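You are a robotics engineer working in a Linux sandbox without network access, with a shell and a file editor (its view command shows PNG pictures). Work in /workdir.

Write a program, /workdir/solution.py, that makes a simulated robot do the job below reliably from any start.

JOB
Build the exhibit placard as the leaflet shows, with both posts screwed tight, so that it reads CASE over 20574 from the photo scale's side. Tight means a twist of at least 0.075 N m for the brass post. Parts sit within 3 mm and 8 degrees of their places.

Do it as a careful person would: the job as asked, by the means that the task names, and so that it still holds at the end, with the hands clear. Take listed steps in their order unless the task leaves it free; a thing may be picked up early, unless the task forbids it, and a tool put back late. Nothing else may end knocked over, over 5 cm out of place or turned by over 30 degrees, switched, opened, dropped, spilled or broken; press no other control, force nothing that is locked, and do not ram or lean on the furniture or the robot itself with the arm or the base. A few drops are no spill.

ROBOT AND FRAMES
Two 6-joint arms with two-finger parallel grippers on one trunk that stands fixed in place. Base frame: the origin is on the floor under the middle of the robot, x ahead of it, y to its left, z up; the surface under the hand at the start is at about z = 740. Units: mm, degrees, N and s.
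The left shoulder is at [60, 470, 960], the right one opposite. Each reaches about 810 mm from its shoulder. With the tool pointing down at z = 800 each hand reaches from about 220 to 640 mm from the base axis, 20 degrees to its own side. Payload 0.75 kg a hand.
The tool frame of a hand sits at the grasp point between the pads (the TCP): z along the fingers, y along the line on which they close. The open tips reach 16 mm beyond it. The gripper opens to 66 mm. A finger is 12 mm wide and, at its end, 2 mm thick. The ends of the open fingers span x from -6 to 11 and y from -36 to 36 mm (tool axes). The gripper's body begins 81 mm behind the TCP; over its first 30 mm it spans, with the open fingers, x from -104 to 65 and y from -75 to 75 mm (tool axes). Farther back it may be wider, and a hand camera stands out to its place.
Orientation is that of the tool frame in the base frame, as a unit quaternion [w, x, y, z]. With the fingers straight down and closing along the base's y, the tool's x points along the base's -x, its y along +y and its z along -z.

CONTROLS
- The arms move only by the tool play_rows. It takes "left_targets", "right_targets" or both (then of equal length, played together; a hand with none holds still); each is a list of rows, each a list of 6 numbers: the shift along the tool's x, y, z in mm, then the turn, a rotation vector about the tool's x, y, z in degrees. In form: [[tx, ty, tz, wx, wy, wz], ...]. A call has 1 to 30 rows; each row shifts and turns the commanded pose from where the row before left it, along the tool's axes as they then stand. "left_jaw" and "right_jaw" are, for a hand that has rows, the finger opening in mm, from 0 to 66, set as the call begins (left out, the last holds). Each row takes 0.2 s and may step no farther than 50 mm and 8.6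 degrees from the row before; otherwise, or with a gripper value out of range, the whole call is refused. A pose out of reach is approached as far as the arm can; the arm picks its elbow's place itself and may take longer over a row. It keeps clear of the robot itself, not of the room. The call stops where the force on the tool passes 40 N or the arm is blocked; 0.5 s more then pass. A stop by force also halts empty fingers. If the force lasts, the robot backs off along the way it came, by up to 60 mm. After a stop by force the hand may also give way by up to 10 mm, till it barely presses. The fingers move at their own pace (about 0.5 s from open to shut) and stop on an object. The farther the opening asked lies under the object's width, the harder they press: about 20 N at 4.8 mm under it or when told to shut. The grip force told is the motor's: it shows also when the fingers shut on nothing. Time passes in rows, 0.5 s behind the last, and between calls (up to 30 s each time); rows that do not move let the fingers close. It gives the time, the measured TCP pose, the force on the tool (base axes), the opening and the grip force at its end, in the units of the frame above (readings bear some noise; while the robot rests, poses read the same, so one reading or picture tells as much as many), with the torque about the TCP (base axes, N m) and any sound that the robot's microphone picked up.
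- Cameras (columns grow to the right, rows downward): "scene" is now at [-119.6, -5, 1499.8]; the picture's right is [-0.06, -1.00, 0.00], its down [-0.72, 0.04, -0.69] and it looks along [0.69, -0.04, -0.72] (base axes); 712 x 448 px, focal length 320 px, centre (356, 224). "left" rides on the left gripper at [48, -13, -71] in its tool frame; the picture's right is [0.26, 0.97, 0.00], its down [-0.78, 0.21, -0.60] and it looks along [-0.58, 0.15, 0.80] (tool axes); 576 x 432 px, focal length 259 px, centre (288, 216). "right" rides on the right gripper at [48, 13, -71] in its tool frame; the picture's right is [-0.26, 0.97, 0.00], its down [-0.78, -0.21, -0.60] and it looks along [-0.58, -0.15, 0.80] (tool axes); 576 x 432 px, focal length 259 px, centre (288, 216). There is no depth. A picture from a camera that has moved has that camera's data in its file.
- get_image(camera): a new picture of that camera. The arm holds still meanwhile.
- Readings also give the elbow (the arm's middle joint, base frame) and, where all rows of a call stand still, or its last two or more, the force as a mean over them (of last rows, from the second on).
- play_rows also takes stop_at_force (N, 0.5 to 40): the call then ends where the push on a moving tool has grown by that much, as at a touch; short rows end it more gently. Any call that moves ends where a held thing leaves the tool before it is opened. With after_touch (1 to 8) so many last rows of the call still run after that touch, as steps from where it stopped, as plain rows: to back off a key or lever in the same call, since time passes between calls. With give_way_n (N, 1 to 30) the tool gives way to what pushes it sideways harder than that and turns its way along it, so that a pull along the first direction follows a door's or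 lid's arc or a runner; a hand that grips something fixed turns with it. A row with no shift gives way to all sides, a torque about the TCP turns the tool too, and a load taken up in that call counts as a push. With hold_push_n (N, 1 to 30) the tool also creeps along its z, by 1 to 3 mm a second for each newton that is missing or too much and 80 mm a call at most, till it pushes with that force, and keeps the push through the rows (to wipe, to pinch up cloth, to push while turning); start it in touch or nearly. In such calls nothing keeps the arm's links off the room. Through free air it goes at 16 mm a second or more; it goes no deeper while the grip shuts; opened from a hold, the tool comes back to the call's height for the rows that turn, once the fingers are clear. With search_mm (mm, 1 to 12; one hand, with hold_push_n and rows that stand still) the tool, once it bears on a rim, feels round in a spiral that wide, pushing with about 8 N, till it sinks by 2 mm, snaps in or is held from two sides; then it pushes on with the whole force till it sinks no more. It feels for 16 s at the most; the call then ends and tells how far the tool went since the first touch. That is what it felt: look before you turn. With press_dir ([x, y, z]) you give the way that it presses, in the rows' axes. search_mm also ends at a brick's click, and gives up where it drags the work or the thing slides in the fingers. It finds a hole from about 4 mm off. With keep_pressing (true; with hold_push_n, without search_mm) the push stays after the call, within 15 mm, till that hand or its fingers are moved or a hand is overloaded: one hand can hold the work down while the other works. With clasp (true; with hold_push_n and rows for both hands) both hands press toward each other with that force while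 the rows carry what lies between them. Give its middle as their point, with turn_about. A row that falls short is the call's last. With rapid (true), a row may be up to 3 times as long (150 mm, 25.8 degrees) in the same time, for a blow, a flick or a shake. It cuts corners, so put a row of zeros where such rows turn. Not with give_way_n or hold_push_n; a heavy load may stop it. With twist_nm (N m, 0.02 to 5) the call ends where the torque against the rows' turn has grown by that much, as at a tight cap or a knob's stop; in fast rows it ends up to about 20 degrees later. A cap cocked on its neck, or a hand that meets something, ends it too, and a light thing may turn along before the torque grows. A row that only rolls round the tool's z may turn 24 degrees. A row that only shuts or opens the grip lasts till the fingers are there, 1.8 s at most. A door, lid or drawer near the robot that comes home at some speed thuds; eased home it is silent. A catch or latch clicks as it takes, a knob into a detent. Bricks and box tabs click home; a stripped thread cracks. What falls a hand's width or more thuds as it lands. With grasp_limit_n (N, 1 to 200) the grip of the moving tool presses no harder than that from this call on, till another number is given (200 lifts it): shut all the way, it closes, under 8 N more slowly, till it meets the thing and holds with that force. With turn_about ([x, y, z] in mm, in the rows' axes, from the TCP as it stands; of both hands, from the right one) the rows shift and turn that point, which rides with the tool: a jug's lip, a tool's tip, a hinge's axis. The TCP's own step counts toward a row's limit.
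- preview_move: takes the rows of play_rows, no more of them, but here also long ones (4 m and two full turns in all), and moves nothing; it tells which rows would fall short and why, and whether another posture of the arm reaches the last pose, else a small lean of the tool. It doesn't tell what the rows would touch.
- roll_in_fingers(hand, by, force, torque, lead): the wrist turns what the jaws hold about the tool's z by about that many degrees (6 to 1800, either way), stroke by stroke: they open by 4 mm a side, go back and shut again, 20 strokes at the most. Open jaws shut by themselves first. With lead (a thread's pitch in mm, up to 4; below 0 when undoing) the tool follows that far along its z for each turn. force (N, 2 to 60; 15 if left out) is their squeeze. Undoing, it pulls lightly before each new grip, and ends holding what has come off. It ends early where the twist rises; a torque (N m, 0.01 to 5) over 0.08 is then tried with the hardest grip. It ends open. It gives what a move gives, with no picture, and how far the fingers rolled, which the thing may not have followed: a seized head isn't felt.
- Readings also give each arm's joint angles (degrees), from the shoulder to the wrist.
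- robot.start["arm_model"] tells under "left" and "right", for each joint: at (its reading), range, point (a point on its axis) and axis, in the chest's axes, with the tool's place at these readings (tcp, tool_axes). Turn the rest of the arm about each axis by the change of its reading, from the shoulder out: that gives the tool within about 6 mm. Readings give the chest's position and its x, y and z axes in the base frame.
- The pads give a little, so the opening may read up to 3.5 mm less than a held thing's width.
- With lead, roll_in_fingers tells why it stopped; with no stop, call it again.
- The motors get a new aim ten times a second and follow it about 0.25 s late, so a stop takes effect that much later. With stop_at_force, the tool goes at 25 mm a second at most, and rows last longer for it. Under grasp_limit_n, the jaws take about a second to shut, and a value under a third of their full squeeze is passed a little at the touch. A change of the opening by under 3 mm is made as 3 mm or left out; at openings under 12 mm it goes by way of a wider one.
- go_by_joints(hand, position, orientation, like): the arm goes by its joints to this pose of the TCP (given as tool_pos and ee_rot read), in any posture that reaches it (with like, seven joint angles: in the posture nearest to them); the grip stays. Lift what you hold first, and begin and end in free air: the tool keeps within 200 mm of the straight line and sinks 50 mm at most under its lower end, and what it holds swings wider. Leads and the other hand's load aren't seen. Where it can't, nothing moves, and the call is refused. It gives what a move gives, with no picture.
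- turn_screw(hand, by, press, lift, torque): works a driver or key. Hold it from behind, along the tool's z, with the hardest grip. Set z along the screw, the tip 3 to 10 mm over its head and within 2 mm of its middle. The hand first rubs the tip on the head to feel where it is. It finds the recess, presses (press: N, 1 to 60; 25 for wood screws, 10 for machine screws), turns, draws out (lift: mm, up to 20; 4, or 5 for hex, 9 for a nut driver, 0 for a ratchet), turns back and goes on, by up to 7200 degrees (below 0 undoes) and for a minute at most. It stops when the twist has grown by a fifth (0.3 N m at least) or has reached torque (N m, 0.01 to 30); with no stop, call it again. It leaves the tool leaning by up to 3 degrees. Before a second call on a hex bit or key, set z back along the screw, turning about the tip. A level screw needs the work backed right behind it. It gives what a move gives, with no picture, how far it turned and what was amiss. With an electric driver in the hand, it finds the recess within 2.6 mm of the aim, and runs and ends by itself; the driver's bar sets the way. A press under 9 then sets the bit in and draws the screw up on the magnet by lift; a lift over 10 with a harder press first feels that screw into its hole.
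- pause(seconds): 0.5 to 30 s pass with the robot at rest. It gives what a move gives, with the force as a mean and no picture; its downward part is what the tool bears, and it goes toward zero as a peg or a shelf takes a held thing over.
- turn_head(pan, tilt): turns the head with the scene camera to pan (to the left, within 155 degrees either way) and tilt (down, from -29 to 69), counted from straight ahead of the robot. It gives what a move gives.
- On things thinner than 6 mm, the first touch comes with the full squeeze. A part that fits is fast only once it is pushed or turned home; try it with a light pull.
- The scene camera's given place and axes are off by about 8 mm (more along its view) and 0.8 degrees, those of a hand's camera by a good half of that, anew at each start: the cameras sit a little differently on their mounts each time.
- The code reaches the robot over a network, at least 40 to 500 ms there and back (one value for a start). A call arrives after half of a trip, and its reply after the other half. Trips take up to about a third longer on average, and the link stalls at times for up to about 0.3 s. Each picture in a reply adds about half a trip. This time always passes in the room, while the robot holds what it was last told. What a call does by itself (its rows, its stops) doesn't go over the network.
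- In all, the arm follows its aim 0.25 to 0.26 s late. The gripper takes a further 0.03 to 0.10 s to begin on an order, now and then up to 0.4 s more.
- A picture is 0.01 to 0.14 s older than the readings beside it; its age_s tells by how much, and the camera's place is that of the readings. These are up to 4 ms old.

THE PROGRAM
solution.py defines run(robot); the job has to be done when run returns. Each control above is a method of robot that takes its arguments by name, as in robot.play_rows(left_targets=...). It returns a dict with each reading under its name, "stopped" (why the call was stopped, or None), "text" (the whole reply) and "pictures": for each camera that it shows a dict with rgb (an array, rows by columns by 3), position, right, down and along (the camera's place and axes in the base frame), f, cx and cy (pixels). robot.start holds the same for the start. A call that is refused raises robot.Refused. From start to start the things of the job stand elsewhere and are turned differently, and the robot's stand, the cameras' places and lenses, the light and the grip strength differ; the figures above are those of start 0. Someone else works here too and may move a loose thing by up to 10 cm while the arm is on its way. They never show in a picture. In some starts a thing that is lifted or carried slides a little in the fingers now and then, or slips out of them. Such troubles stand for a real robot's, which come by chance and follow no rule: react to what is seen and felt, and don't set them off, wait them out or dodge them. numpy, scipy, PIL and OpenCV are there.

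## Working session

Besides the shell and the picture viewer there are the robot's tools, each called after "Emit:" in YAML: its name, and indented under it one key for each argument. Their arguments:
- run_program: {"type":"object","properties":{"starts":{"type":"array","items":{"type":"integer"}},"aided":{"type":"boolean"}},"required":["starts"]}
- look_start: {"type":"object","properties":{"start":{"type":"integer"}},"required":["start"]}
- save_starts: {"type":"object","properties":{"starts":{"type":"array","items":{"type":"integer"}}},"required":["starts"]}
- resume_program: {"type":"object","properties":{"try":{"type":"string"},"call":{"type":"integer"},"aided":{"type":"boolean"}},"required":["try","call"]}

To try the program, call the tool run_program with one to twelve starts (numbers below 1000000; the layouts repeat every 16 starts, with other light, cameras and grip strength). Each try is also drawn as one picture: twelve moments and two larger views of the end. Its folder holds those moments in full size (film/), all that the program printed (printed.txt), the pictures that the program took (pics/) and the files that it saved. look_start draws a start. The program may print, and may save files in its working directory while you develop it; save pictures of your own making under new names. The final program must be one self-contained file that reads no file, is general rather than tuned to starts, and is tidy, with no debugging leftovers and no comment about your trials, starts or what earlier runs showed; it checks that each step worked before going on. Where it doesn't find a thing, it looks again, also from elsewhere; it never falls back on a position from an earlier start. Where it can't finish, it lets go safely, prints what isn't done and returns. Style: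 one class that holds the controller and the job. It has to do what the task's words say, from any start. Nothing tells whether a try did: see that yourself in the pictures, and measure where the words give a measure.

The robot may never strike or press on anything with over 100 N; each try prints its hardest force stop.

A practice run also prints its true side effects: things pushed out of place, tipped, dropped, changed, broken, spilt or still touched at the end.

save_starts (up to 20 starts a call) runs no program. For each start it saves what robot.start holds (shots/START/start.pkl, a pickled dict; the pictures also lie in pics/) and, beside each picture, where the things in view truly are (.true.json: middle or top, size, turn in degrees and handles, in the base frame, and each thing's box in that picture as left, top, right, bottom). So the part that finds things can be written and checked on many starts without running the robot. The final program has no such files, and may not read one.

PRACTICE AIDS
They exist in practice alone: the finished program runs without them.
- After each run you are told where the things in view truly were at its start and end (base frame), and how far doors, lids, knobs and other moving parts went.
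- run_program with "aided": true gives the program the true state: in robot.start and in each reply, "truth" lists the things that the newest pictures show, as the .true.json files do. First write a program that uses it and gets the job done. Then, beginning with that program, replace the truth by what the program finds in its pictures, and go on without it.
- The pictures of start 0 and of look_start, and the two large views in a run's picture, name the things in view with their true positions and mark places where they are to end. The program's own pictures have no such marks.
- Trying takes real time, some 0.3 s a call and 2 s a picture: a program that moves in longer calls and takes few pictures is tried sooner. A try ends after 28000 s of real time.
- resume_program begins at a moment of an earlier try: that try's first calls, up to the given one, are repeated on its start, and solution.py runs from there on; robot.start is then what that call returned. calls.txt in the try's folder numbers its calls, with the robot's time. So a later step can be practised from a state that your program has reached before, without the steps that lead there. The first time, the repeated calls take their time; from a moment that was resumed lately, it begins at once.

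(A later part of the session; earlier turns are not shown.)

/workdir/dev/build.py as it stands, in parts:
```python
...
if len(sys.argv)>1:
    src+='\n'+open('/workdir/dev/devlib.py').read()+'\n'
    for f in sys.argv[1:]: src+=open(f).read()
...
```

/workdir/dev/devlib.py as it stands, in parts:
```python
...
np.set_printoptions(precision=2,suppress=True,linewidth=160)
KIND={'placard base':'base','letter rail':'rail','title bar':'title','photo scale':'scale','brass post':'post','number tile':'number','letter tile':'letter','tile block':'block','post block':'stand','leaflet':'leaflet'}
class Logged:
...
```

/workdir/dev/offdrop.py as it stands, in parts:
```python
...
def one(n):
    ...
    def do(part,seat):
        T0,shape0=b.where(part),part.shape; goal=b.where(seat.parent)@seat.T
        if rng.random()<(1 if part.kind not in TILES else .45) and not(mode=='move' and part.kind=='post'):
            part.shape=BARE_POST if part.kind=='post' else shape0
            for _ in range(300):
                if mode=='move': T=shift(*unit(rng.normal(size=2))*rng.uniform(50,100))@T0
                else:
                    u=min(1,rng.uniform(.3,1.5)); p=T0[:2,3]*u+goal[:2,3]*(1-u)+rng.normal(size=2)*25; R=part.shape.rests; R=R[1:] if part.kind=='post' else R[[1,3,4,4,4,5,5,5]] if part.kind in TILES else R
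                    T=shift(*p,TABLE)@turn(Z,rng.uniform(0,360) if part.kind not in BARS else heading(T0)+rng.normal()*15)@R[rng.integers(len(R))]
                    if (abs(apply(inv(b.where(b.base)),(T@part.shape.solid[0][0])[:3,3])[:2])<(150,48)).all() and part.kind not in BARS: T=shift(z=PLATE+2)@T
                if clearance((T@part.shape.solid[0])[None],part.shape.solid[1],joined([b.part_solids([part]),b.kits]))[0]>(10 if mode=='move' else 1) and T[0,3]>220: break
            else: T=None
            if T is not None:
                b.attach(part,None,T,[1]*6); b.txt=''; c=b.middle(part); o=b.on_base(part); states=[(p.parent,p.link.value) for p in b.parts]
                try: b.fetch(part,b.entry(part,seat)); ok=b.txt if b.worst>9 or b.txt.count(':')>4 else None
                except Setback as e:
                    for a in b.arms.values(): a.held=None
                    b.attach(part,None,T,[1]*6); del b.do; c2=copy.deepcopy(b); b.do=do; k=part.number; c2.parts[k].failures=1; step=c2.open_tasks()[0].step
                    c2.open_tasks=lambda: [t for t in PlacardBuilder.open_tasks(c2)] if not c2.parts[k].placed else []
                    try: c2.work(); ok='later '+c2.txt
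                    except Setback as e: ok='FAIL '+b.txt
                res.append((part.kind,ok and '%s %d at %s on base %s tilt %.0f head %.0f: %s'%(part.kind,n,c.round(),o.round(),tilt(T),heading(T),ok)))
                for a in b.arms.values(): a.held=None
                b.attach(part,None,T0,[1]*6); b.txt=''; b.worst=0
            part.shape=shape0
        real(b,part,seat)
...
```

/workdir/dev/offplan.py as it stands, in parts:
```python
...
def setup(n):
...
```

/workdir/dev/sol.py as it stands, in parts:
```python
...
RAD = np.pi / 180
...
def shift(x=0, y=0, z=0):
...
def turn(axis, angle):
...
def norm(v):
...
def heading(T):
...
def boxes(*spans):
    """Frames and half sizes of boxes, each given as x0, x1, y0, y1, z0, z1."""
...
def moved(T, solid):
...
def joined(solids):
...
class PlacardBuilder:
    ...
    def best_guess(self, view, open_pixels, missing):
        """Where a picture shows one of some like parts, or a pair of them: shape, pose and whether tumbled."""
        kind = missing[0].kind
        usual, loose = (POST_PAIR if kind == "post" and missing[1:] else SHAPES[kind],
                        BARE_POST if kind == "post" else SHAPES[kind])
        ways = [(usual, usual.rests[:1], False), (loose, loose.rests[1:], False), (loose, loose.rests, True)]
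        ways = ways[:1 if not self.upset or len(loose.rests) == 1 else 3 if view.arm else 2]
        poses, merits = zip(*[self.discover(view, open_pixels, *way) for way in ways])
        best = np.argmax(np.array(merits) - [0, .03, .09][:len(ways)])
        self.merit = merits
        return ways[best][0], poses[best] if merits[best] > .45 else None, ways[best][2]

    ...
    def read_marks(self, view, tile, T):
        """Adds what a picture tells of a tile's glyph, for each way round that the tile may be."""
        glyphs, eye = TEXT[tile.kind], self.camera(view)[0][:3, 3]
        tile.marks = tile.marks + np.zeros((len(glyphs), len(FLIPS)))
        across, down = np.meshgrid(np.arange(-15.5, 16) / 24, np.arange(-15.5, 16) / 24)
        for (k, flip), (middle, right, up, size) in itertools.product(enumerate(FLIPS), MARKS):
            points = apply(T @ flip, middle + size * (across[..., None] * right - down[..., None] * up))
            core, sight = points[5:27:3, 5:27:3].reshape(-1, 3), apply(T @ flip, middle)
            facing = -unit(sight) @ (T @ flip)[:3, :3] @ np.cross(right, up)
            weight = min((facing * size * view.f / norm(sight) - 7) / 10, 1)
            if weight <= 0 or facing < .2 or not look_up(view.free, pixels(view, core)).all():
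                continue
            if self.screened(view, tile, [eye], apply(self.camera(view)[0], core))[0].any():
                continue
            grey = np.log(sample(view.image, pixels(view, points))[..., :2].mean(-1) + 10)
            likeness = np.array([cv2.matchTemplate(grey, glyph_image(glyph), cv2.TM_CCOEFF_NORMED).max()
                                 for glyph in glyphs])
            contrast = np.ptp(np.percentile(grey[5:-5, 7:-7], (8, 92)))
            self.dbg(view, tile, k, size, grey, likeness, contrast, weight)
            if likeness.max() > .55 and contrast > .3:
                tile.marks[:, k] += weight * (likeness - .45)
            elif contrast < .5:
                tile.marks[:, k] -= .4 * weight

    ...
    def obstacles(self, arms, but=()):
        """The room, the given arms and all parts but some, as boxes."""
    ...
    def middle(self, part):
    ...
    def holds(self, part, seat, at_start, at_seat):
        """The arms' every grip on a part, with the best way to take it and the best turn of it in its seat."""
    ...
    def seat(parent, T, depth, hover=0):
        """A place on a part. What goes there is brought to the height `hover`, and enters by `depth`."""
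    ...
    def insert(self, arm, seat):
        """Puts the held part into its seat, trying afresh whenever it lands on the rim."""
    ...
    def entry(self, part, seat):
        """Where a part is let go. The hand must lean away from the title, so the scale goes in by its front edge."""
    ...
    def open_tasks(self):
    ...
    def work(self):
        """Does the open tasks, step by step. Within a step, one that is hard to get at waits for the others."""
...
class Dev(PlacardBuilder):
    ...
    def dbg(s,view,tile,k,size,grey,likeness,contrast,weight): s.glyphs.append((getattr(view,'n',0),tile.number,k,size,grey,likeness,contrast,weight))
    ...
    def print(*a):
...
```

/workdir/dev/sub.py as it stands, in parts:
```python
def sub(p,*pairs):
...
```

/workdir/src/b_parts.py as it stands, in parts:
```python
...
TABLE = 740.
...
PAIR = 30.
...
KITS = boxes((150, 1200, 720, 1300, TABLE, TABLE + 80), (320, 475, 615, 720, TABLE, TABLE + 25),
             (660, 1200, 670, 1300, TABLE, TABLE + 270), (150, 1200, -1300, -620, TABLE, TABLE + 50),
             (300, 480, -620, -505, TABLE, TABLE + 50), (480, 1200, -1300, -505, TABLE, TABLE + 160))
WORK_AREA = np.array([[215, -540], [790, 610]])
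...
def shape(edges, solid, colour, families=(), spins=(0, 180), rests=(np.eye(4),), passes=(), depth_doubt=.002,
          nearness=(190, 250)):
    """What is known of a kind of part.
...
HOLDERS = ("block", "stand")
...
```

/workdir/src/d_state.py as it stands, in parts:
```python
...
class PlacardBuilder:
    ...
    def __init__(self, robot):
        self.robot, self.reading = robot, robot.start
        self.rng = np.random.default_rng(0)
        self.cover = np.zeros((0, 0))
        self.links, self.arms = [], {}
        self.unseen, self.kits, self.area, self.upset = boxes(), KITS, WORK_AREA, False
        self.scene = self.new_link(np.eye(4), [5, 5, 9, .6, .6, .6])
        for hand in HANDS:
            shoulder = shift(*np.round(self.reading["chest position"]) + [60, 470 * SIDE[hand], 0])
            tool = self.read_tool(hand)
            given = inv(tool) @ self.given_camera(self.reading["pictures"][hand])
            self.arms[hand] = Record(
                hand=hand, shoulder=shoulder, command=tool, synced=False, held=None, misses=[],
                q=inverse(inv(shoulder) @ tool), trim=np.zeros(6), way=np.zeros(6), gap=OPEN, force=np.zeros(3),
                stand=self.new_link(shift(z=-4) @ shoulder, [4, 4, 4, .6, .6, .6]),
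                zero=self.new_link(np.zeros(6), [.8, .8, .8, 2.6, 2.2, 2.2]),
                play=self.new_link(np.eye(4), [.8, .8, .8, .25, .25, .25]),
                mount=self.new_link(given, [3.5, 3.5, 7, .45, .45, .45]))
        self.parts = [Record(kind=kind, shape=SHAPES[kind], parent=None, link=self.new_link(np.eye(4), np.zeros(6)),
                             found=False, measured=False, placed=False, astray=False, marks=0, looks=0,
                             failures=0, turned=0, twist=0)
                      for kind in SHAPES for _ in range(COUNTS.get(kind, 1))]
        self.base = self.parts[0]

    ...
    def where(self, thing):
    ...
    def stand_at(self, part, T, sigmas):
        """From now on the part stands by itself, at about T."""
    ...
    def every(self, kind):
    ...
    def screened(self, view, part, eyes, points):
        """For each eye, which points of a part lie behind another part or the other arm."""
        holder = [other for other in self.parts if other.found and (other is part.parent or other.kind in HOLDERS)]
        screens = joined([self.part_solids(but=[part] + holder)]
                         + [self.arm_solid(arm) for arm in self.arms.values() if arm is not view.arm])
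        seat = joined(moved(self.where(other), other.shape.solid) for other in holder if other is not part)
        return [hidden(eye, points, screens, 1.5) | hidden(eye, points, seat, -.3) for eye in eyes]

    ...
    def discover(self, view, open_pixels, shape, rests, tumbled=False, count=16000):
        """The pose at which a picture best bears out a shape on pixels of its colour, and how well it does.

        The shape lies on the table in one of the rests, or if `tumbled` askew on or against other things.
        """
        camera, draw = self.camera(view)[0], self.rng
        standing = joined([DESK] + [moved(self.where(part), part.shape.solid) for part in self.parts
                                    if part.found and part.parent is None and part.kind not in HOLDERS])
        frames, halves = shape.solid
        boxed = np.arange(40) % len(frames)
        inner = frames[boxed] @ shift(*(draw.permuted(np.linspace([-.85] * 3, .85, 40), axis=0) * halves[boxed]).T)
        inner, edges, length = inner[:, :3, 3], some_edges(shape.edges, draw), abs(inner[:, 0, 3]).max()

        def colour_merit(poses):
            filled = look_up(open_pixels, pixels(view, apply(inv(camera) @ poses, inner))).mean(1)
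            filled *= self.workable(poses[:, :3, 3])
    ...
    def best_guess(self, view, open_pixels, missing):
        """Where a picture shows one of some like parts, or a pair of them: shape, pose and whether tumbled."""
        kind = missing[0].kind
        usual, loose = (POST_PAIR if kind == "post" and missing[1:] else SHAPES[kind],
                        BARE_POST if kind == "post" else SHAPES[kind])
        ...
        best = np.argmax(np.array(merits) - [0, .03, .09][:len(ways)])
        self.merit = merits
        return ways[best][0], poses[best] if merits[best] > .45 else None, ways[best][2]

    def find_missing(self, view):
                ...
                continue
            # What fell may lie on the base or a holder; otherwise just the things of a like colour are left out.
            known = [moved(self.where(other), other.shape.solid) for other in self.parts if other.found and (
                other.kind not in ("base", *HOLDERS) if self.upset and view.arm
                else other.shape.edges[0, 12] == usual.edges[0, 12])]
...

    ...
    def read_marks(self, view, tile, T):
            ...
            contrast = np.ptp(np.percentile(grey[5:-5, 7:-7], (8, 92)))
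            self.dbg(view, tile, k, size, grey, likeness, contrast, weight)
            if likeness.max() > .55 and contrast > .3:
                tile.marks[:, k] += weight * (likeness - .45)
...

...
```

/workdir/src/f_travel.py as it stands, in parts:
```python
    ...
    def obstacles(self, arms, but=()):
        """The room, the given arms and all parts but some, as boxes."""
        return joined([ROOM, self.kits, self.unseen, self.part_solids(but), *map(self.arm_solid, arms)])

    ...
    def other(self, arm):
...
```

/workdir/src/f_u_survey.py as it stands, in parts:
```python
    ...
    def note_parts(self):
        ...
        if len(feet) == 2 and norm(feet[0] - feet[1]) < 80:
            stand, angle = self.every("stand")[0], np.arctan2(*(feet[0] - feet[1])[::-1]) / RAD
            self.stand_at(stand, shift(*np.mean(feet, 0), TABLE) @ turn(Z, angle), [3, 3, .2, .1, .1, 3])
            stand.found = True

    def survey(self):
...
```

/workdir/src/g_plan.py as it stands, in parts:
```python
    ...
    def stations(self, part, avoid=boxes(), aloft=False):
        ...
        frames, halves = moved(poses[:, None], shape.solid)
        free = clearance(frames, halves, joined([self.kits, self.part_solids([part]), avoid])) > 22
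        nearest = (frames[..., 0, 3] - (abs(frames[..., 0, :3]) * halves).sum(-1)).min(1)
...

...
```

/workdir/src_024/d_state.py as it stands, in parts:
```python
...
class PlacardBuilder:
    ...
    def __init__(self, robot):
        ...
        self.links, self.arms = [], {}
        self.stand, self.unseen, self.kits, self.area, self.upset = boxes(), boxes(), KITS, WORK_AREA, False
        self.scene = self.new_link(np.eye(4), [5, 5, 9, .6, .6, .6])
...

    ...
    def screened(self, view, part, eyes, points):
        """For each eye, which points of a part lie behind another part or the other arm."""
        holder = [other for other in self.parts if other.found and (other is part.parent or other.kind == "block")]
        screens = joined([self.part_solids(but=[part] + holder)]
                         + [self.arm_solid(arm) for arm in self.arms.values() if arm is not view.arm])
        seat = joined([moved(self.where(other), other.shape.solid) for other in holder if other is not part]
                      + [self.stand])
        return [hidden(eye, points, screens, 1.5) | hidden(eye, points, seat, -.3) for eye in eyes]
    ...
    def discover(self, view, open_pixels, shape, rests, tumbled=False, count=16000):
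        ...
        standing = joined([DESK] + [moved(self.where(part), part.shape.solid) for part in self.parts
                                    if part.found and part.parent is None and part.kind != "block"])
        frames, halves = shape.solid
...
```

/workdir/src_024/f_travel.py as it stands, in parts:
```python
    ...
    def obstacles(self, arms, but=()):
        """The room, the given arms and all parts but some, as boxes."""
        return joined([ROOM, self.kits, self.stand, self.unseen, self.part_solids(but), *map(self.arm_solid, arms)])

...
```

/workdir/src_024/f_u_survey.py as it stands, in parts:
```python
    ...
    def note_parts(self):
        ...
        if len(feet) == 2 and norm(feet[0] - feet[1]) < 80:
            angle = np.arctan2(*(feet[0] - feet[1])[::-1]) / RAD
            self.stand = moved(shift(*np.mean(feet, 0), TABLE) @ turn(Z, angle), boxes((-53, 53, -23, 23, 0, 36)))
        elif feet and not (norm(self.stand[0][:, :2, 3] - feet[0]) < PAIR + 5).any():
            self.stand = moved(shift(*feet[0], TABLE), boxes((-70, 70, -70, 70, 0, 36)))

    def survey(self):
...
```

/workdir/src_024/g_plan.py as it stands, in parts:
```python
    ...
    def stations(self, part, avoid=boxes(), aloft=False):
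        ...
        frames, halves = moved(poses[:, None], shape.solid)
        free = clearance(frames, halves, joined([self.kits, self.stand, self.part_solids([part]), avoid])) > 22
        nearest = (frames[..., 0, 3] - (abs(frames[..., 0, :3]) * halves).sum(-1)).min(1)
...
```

View /workdir/v/a.png

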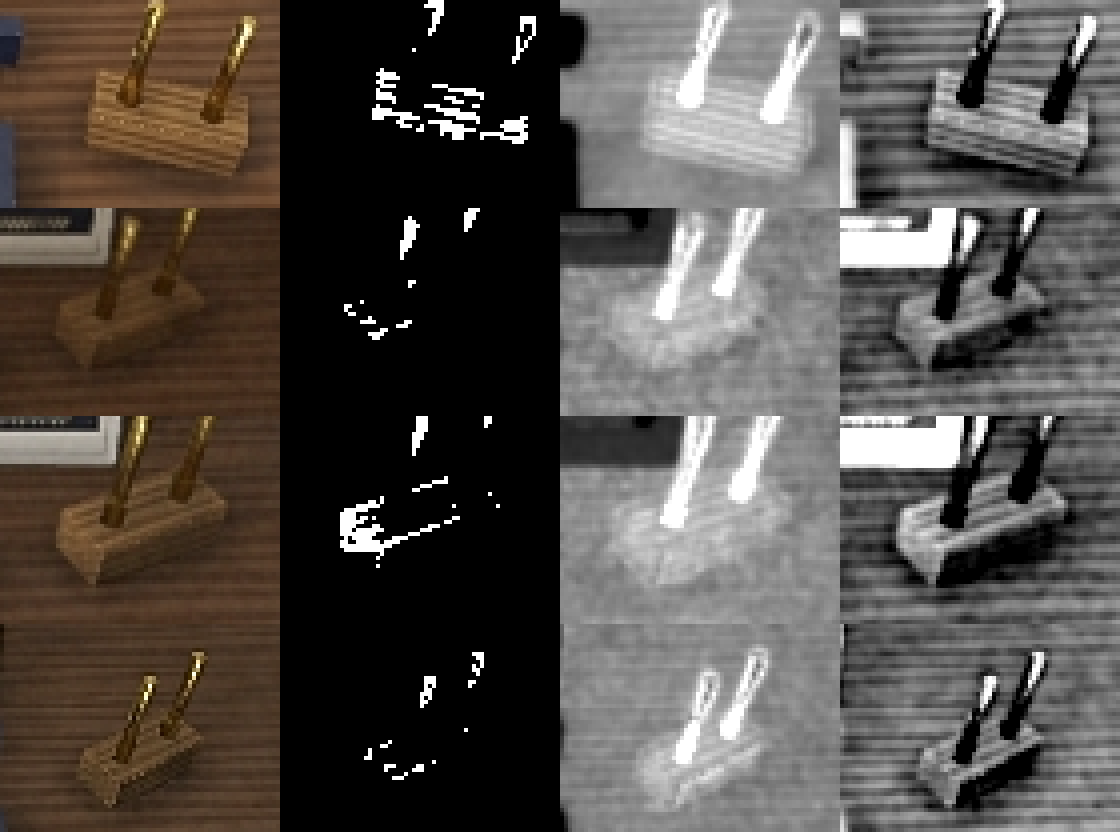

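```bash
cd /workdir; cp src_024/b_parts.py src/b_parts.py; python3 - <<'E'
import sys; sys.path.insert(0,'dev')
from sub import *
sub('src/d_state.py',
('''self.unseen, self.kits, self.area, self.upset = boxes(), KITS, WORK_AREA, False''','''self.stand, self.unseen, self.kits, self.area, self.upset = boxes(), boxes(), KITS, WORK_AREA, False'''),
('''(other is part.parent or other.kind in HOLDERS)]''','''(other is part.parent or other.kind == "block")]'''),
('''        seat = joined(moved(self.where(other), other.shape.solid) for other in holder if other is not part)''','''        seat = joined([moved(self.where(other), other.shape.solid) for other in holder if other is not part]
                      + [self.stand])'''),
('''part.parent is None and part.kind not in HOLDERS])''','''part.parent is None and part.kind != "block"])'''),
('''may lie on the base or a holder;''','''may lie on the base or the block;'''),
('''("base", *HOLDERS)''','''("base", "block")'''))
sub('src/f_travel.py',('ROOM, self.kits, self.unseen','ROOM, self.kits, self.stand, self.unseen'))
sub('src/g_plan.py',('joined([self.kits, self.part_solids','joined([self.kits, self.stand, self.part_solids'))
sub('src/f_u_survey.py',
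('''            stand, angle = self.every("stand")[0], np.arctan2(*(feet[0] - feet[1])[::-1]) / RAD
            self.stand_at(stand, shift(*np.mean(feet, 0), TABLE) @ turn(Z, angle), [3, 3, .2, .1, .1, 3])
            stand.found = True
''','''            angle = np.arctan2(*(feet[0] - feet[1])[::-1]) / RAD
            self.stand = moved(shift(*np.mean(feet, 0), TABLE) @ turn(Z, angle), boxes((-56, 56, -26, 26, 0, 36)))
        elif feet and not (norm(self.stand[0][:, :2, 3] - feet[0]) < PAIR + 12).any():
            self.stand = moved(shift(*feet[0], TABLE), boxes((-70, 70, -70, 70, 0, 36)))
'''))
sub('dev/devlib.py',("'post block':'stand',",""))
E
sed -i 's/,b.kits\]))\[0\]/,b.stand,b.kits]))[0]/' dev/offdrop.py; python3 dev/build.py dev/e12.py; time python3 dev/offplan.py $(seq 0 39) | cut -c1-230
```

```text
0 n> n> l> l> l> cpu 12
1 ?n:L40-55/13(6.3)>?t:L22-42/0(5.2)>p:R11-50/0(2.2)^p:L16-40/0(2.8,0.8)  t> cpu 14
2 p> n> n> cpu 9
3 n> n> n> n> l> l> l> cpu 15
4 ?t:L22+14/12(7.0)>p:R11-50/0(2.2)^p:L16-40/0(2.8,0.8)  n> n:L12-0/0(0.0)>n:L12-60/0(3.2,3.9)  n:L12-0/0(0.0)>n:R12-60/0(3.1,3.9)  l> l> cpu 15
5 p> n> n> l> cpu 11
6 n> n> n> n> n> l> l> cpu 15
7 ?l:L40-45/0(3.5)>?t:R22-35/6(3.3)>p:R16-50/0(2.3,1.9)  n> n> l> cpu 12
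8 ?t:R22-35/12(6.6)>p:R11-50/0(2.2)^p:L16-40/0(2.8,0.8)  ?t:R22-35/12(6.6)>n:L12-10/0(0.1)>n:L12-20/0(0.2,0.2)  ?t:R22-35/12(6.6)>r:L24-0/0(0.7,0.1)  ?t:R22-35/12(6.6)>l:L12-0/0(0.0,0.1)  l> t:R22-35/12(6.6,1.7)  cpu 13
9 ?t:R22-35/12(6.8)>p:R16-40/0(2.0,1.2)  n> n> n> n> ?t:R22+28/12(8.7)>r:R24-21/0(1.4,0.3)  ?t:R22-35/12(6.8)>l:L12-20/0(0.2,0.3)  l> l> t:R22-35/12(6.8,1.5)  cpu 17
10 ?l:L40-30/13(3.0)>?t:R22-28/12(6.7)>p:R11-50/0(2.2)^p:L16-40/0(2.8,0.8)  ?t:R22-28/12(6.4)>n:L12-20/0(0.2,0.5)  n> ?t:R22-28/12(6.4)>r:L24-21/0(1.4,0.2)  ?t:R22-28/12(6.4)>l:L12-20/0(0.3,0.2)  t:R22-28/12(6.4)>t:L22-21/0(0.2,0.
11 p:R16-50/0(2.3,3.3)  l> cpu 6
12 n> n> n> l> cpu 11
13 n> n> n> n> l> l> cpu 13
14 n> n> n> n> n> l> l> l> cpu 17
15 n> n> n> n> n> l> l> l> cpu 16
16 n> n> n> l> l> cpu 11
17 ?n:L12-40/26(5.7)>?t:R22-28/6(7.0)>p:R16-40/0(2.0,0.9)  ?n:L12+40/13(4.8)>n:L12-0/0(0.3)>n:R12-40/0(0.8,1.7)  n> n> l> l> l> l> cpu 21
18 p> n> n> l> cpu 11
19 p> n> n> cpu 10
20 p> n:L12-10/13(1.0)>n:L12-60/0(3.1,3.9)  n:L12-0/0(0.0)>n:R12-60/0(3.2,3.9)   FAIL no grip on the number can be reached cpu 8
21 ?t:L22-35/12(9.1)>p:R11-50/0(2.2)^p:L16-40/0(2.8,0.8)  ?t:L22-35/12(9.1)>n:L12-10/0(1.0,2.7)  n> n:L12-0/0(0.0)>n:R12-60/0(3.1,3.9)  ?t:L22-35/12(9.1)>r:L24-28/0(1.7,0.5)  ?t:L22-35/12(9.2)>l:L12-10/0(0.1,0.2)  l> t:L22-35/12(9
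22 ?n:L40-55/13(4.9)>p:R16-30/0(1.7,0.5)  ?n:L40-55/13(4.9)>n:L12-30/13(1.2)>n:R12-30/0(0.4,0.5)  n> n> n> l> cpu 15
23 ?t:R22-42/6(6.5)>p:R11-50/0(2.2)^p:L16-40/0(2.8,0.8)  n> n:L12-30/0(3.2,2.4)  n:L12-40/26(3.5,4.2)  l:L40-30/13(3.2,2.4)  l> cpu 10
24 n> n> l> cpu 10
25 n> n> n> n> l> l> cpu 14
26 ?n:L40-45/0(3.3)>?n:L40-55/13(8.6)>p:R16-40/0(2.0,1.7)  ?n:L40-55/13(8.6)>n:L12-0/0(0.0)>n:R12-50/0(1.2,2.7)  n> n> n:L40-55/13(8.6)>n:R12-20/0(0.2,0.7)  l> l> l> cpu 22
27 n> n> n> n> l> l> l> cpu 14
28 p> n> n> cpu 11
29 n> cpu 7
30 n> n> n> l> cpu 10
31 n> n> n> n> l> l> l> cpu 16
32 n> n> n> l> cpu 10
33 ?l:R12-50/13(5.1)>?t:L22-42/0(6.0)>p:R11-50/0(2.2)^p:L16-40/0(2.8,0.8)  n> n:L12-0/0(0.0)>n:R12-60/0(4.0,3.9)  l> cpu 14
34 p> n> n> cpu 9
35 n:L12-40/13(3.4,4.5)  l> l> cpu 8
36 p> n:L12-0/0(0.3)>n:L12-60/0(3.2,4.0)  n> n> n:L40-30/0(2.0)>n:R12-60/0(3.1,3.9)   FAIL no grip on the number can be reached cpu 10
37 ?t:L22-28/12(6.7)>p:R11-50/0(2.2)^p:L16-40/0(2.8,0.8)  ?t:L22-28/12(6.7)>n:L12-10/0(1.4,1.8)  n:L12-40/0(1.4,4.1)  ?t:L22-28/12(6.7)>r:L24-21/0(1.4,0.5)  ?t:L22-35/12(7.2)>l:L12-10/0(0.0,0.1)  l> l> l> t:L22-35/12(7.2,1.5)  cpu
38 n> n> n> n> n> l> l> l> cpu 16
39 ?t:R22-35/6(3.8)>p:R16-50/0(2.3,2.4)  n:L12-10/13(3.3,2.8)  n> l> cpu 9
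real	4m22.629s
user	8m29.950s
sys	0m4.165s
```

```bash
cd /workdir; cp dev/sol.py /tmp/sol_new.py; cat src_024/*.py dev/devlib.py dev/e12.py > dev/sol.py; python3 dev/offplan.py 20 36 4 33 | cut -c1-250; cp /tmp/sol_new.py dev/sol.py; cat > /tmp/f20.py <<'E'
import sys; sys.path.insert(0,'/workdir/dev')
from offplan import *
for n in (20,36):
    b=setup(n)
    try: b.work()
    except Setback as e:
        print(n,'base',b.where(b.base)[:3,3].round(),heading(b.where(b.base)))
        for t in b.open_tasks()[:3]:
            around=b.obstacles([],[t.part]); H=b.holds(t.part,b.entry(t.part,t.seat),around,around)
            print(t.part.kind,t.seat.T[:3,3],b.middle(t.part).round(),'%.0f'%heading(b.where(t.part)),min(h.take for h in H),min(h.give for h in H))
E
python3 /tmp/f20.py; python3 dev/lay.py | cut -c1-60
```

```text
20 p> n:L12-10/13(1.0)>n:L12-60/0(3.1,3.9)  n:L12-0/0(0.0)>n:R12-60/0(3.2,3.9)   FAIL no grip on the number can be reached cpu 6
36 p> n:L12-10/0(0.2)>n:L12-60/0(3.1,4.0)  n> n> n:L40-30/0(2.0)>n:R12-60/0(3.1,3.9)   FAIL no grip on the number can be reached cpu 9
4 ?t:L22+14/12(7.0)>p:R11-50/0(2.2)^p:L16-40/0(2.8,0.8)  n> n:L12-60/26(6.1,3.9)  n:L12-0/0(0.0)>n:R12-60/0(3.1,3.9)  l> l> cpu 12
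33 ?l:R12-50/13(5.1)>?t:L22-42/0(6.0)>p:R11-50/0(2.2)^p:L16-40/0(2.8,0.8)  n> n:L12-0/0(0.0)>n:R12-60/0(3.6,3.9)  l> cpu 12
20 base [518. -15. 740.] -92.0
number [-48.  20.  12.] [286. 115. 765.] -81 0.01999999999999999 inf
number [48. 20. 12.] [590. 400. 765.] 30 0.0 inf
rail [ 0. 20. 66.] [328. -24. 749.] -89 0.7199999999999454 3.317849683619971
36 base [514. -26. 740.] -92.0
number [48. 20. 12.] [705. 330. 765.] -46 0.8614673904993819 inf
rail [ 0. 20. 66.] [324. -35. 749.] -89 0.7199999999999992 1.0123266657679448
letter [-72.  20.  72.] [258. 104. 765.] 101 0.0 1.8755722278071247
0 base (445,-22,-96)624/590 holes 550/718 742/497 posts ['(4
1 base (474,52,-87)588/666 holes 509/786 708/585 posts ['(63
2 base (445,65,-91)558/659 holes 487/786 676/565 posts ['(48
3 base (439,-28,-89)625/582 holes 535/702 751/503 posts ['(6
4 base (527,56,-92)624/703 holes 564/825 733/618 posts ['(46
5 base (454,48,-90)577/650 holes 502/775 696/561 posts ['(58
6 base (443,-56,-84)650/563 holes 548/676 781/501 posts ['(4
7 base (448,-9,-94)616/602 holes 540/728 735/512 posts ['(44
8 base (418,63,-81)542/642 holes 445/760 671/565 posts ['(50
9 base (459,-38,-89)645/588 holes 556/706 770/514 posts ['(5
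10 base (496,85,-88)581/705 holes 514/827 696/621 posts ['(5
11 base (436,19,-92)587/616 holes 509/743 707/525 posts ['(5
12 base (438,-40,-89)634/572 holes 542/692 761/495 posts ['(
13 base (432,-36,-87)628/571 holes 531/690 756/497 posts ['(
14 base (429,-71,-91)654/543 holes 562/664 781/466 posts ['(
15 base (459,-105,-95)699/540 holes 615/660 821/465 posts ['
{'letter tile', 'tile block', 'photo scale', 'number tile', 
```

```bash
cd /workdir; cat dev/build.py; python3 - <<'E'
import sys; sys.path.insert(0,'dev')
from sub import *
sub('src/d_state.py',("            self.dbg(view, tile, k, size, grey, likeness, contrast, weight)\n",""),("        self.merit = merits\n",""))
E
```

```text
import sys,glob
files=sorted(glob.glob('/workdir/src/*.py'))
src=''.join(open(f).read() for f in files)
if len(sys.argv)>1:
    src+='\n'+open('/workdir/dev/devlib.py').read()+'\n'
    for f in sys.argv[1:]: src+=open(f).read()
open('/workdir/solution.py','w').write(src)
open('/workdir/dev/sol.py','w').write(src)
```

```bash
cd /workdir; cat > dev/build.py <<'E'
import sys,glob
files=sorted(glob.glob('/workdir/src/*.py'))
src=''.join(open(f).read() for f in files)
if len(sys.argv)>1:
    for a,b in (("            if likeness.max() > .55 and","            self.dbg(view, tile, k, size, grey, likeness, contrast, weight)\n"),("        return ways[best][0], poses[best]","        self.merit = merits\n")):
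        assert a in src,a; src=src.replace(a,b+a)
    src+='\n'+open('/workdir/dev/devlib.py').read()+'\n'
    for f in sys.argv[1:]: src+=open(f).read()
open('/workdir/solution.py','w').write(src)
open('/workdir/dev/sol.py','w').write(src)
E
python3 dev/build.py dev/e12.py; python3 -m pyflakes solution.py 2>/dev/null | head; cp -r src src_025; python3 -c "import sys; sys.path.insert(0,'dev'); import sol"
```

```text
(no output)
```

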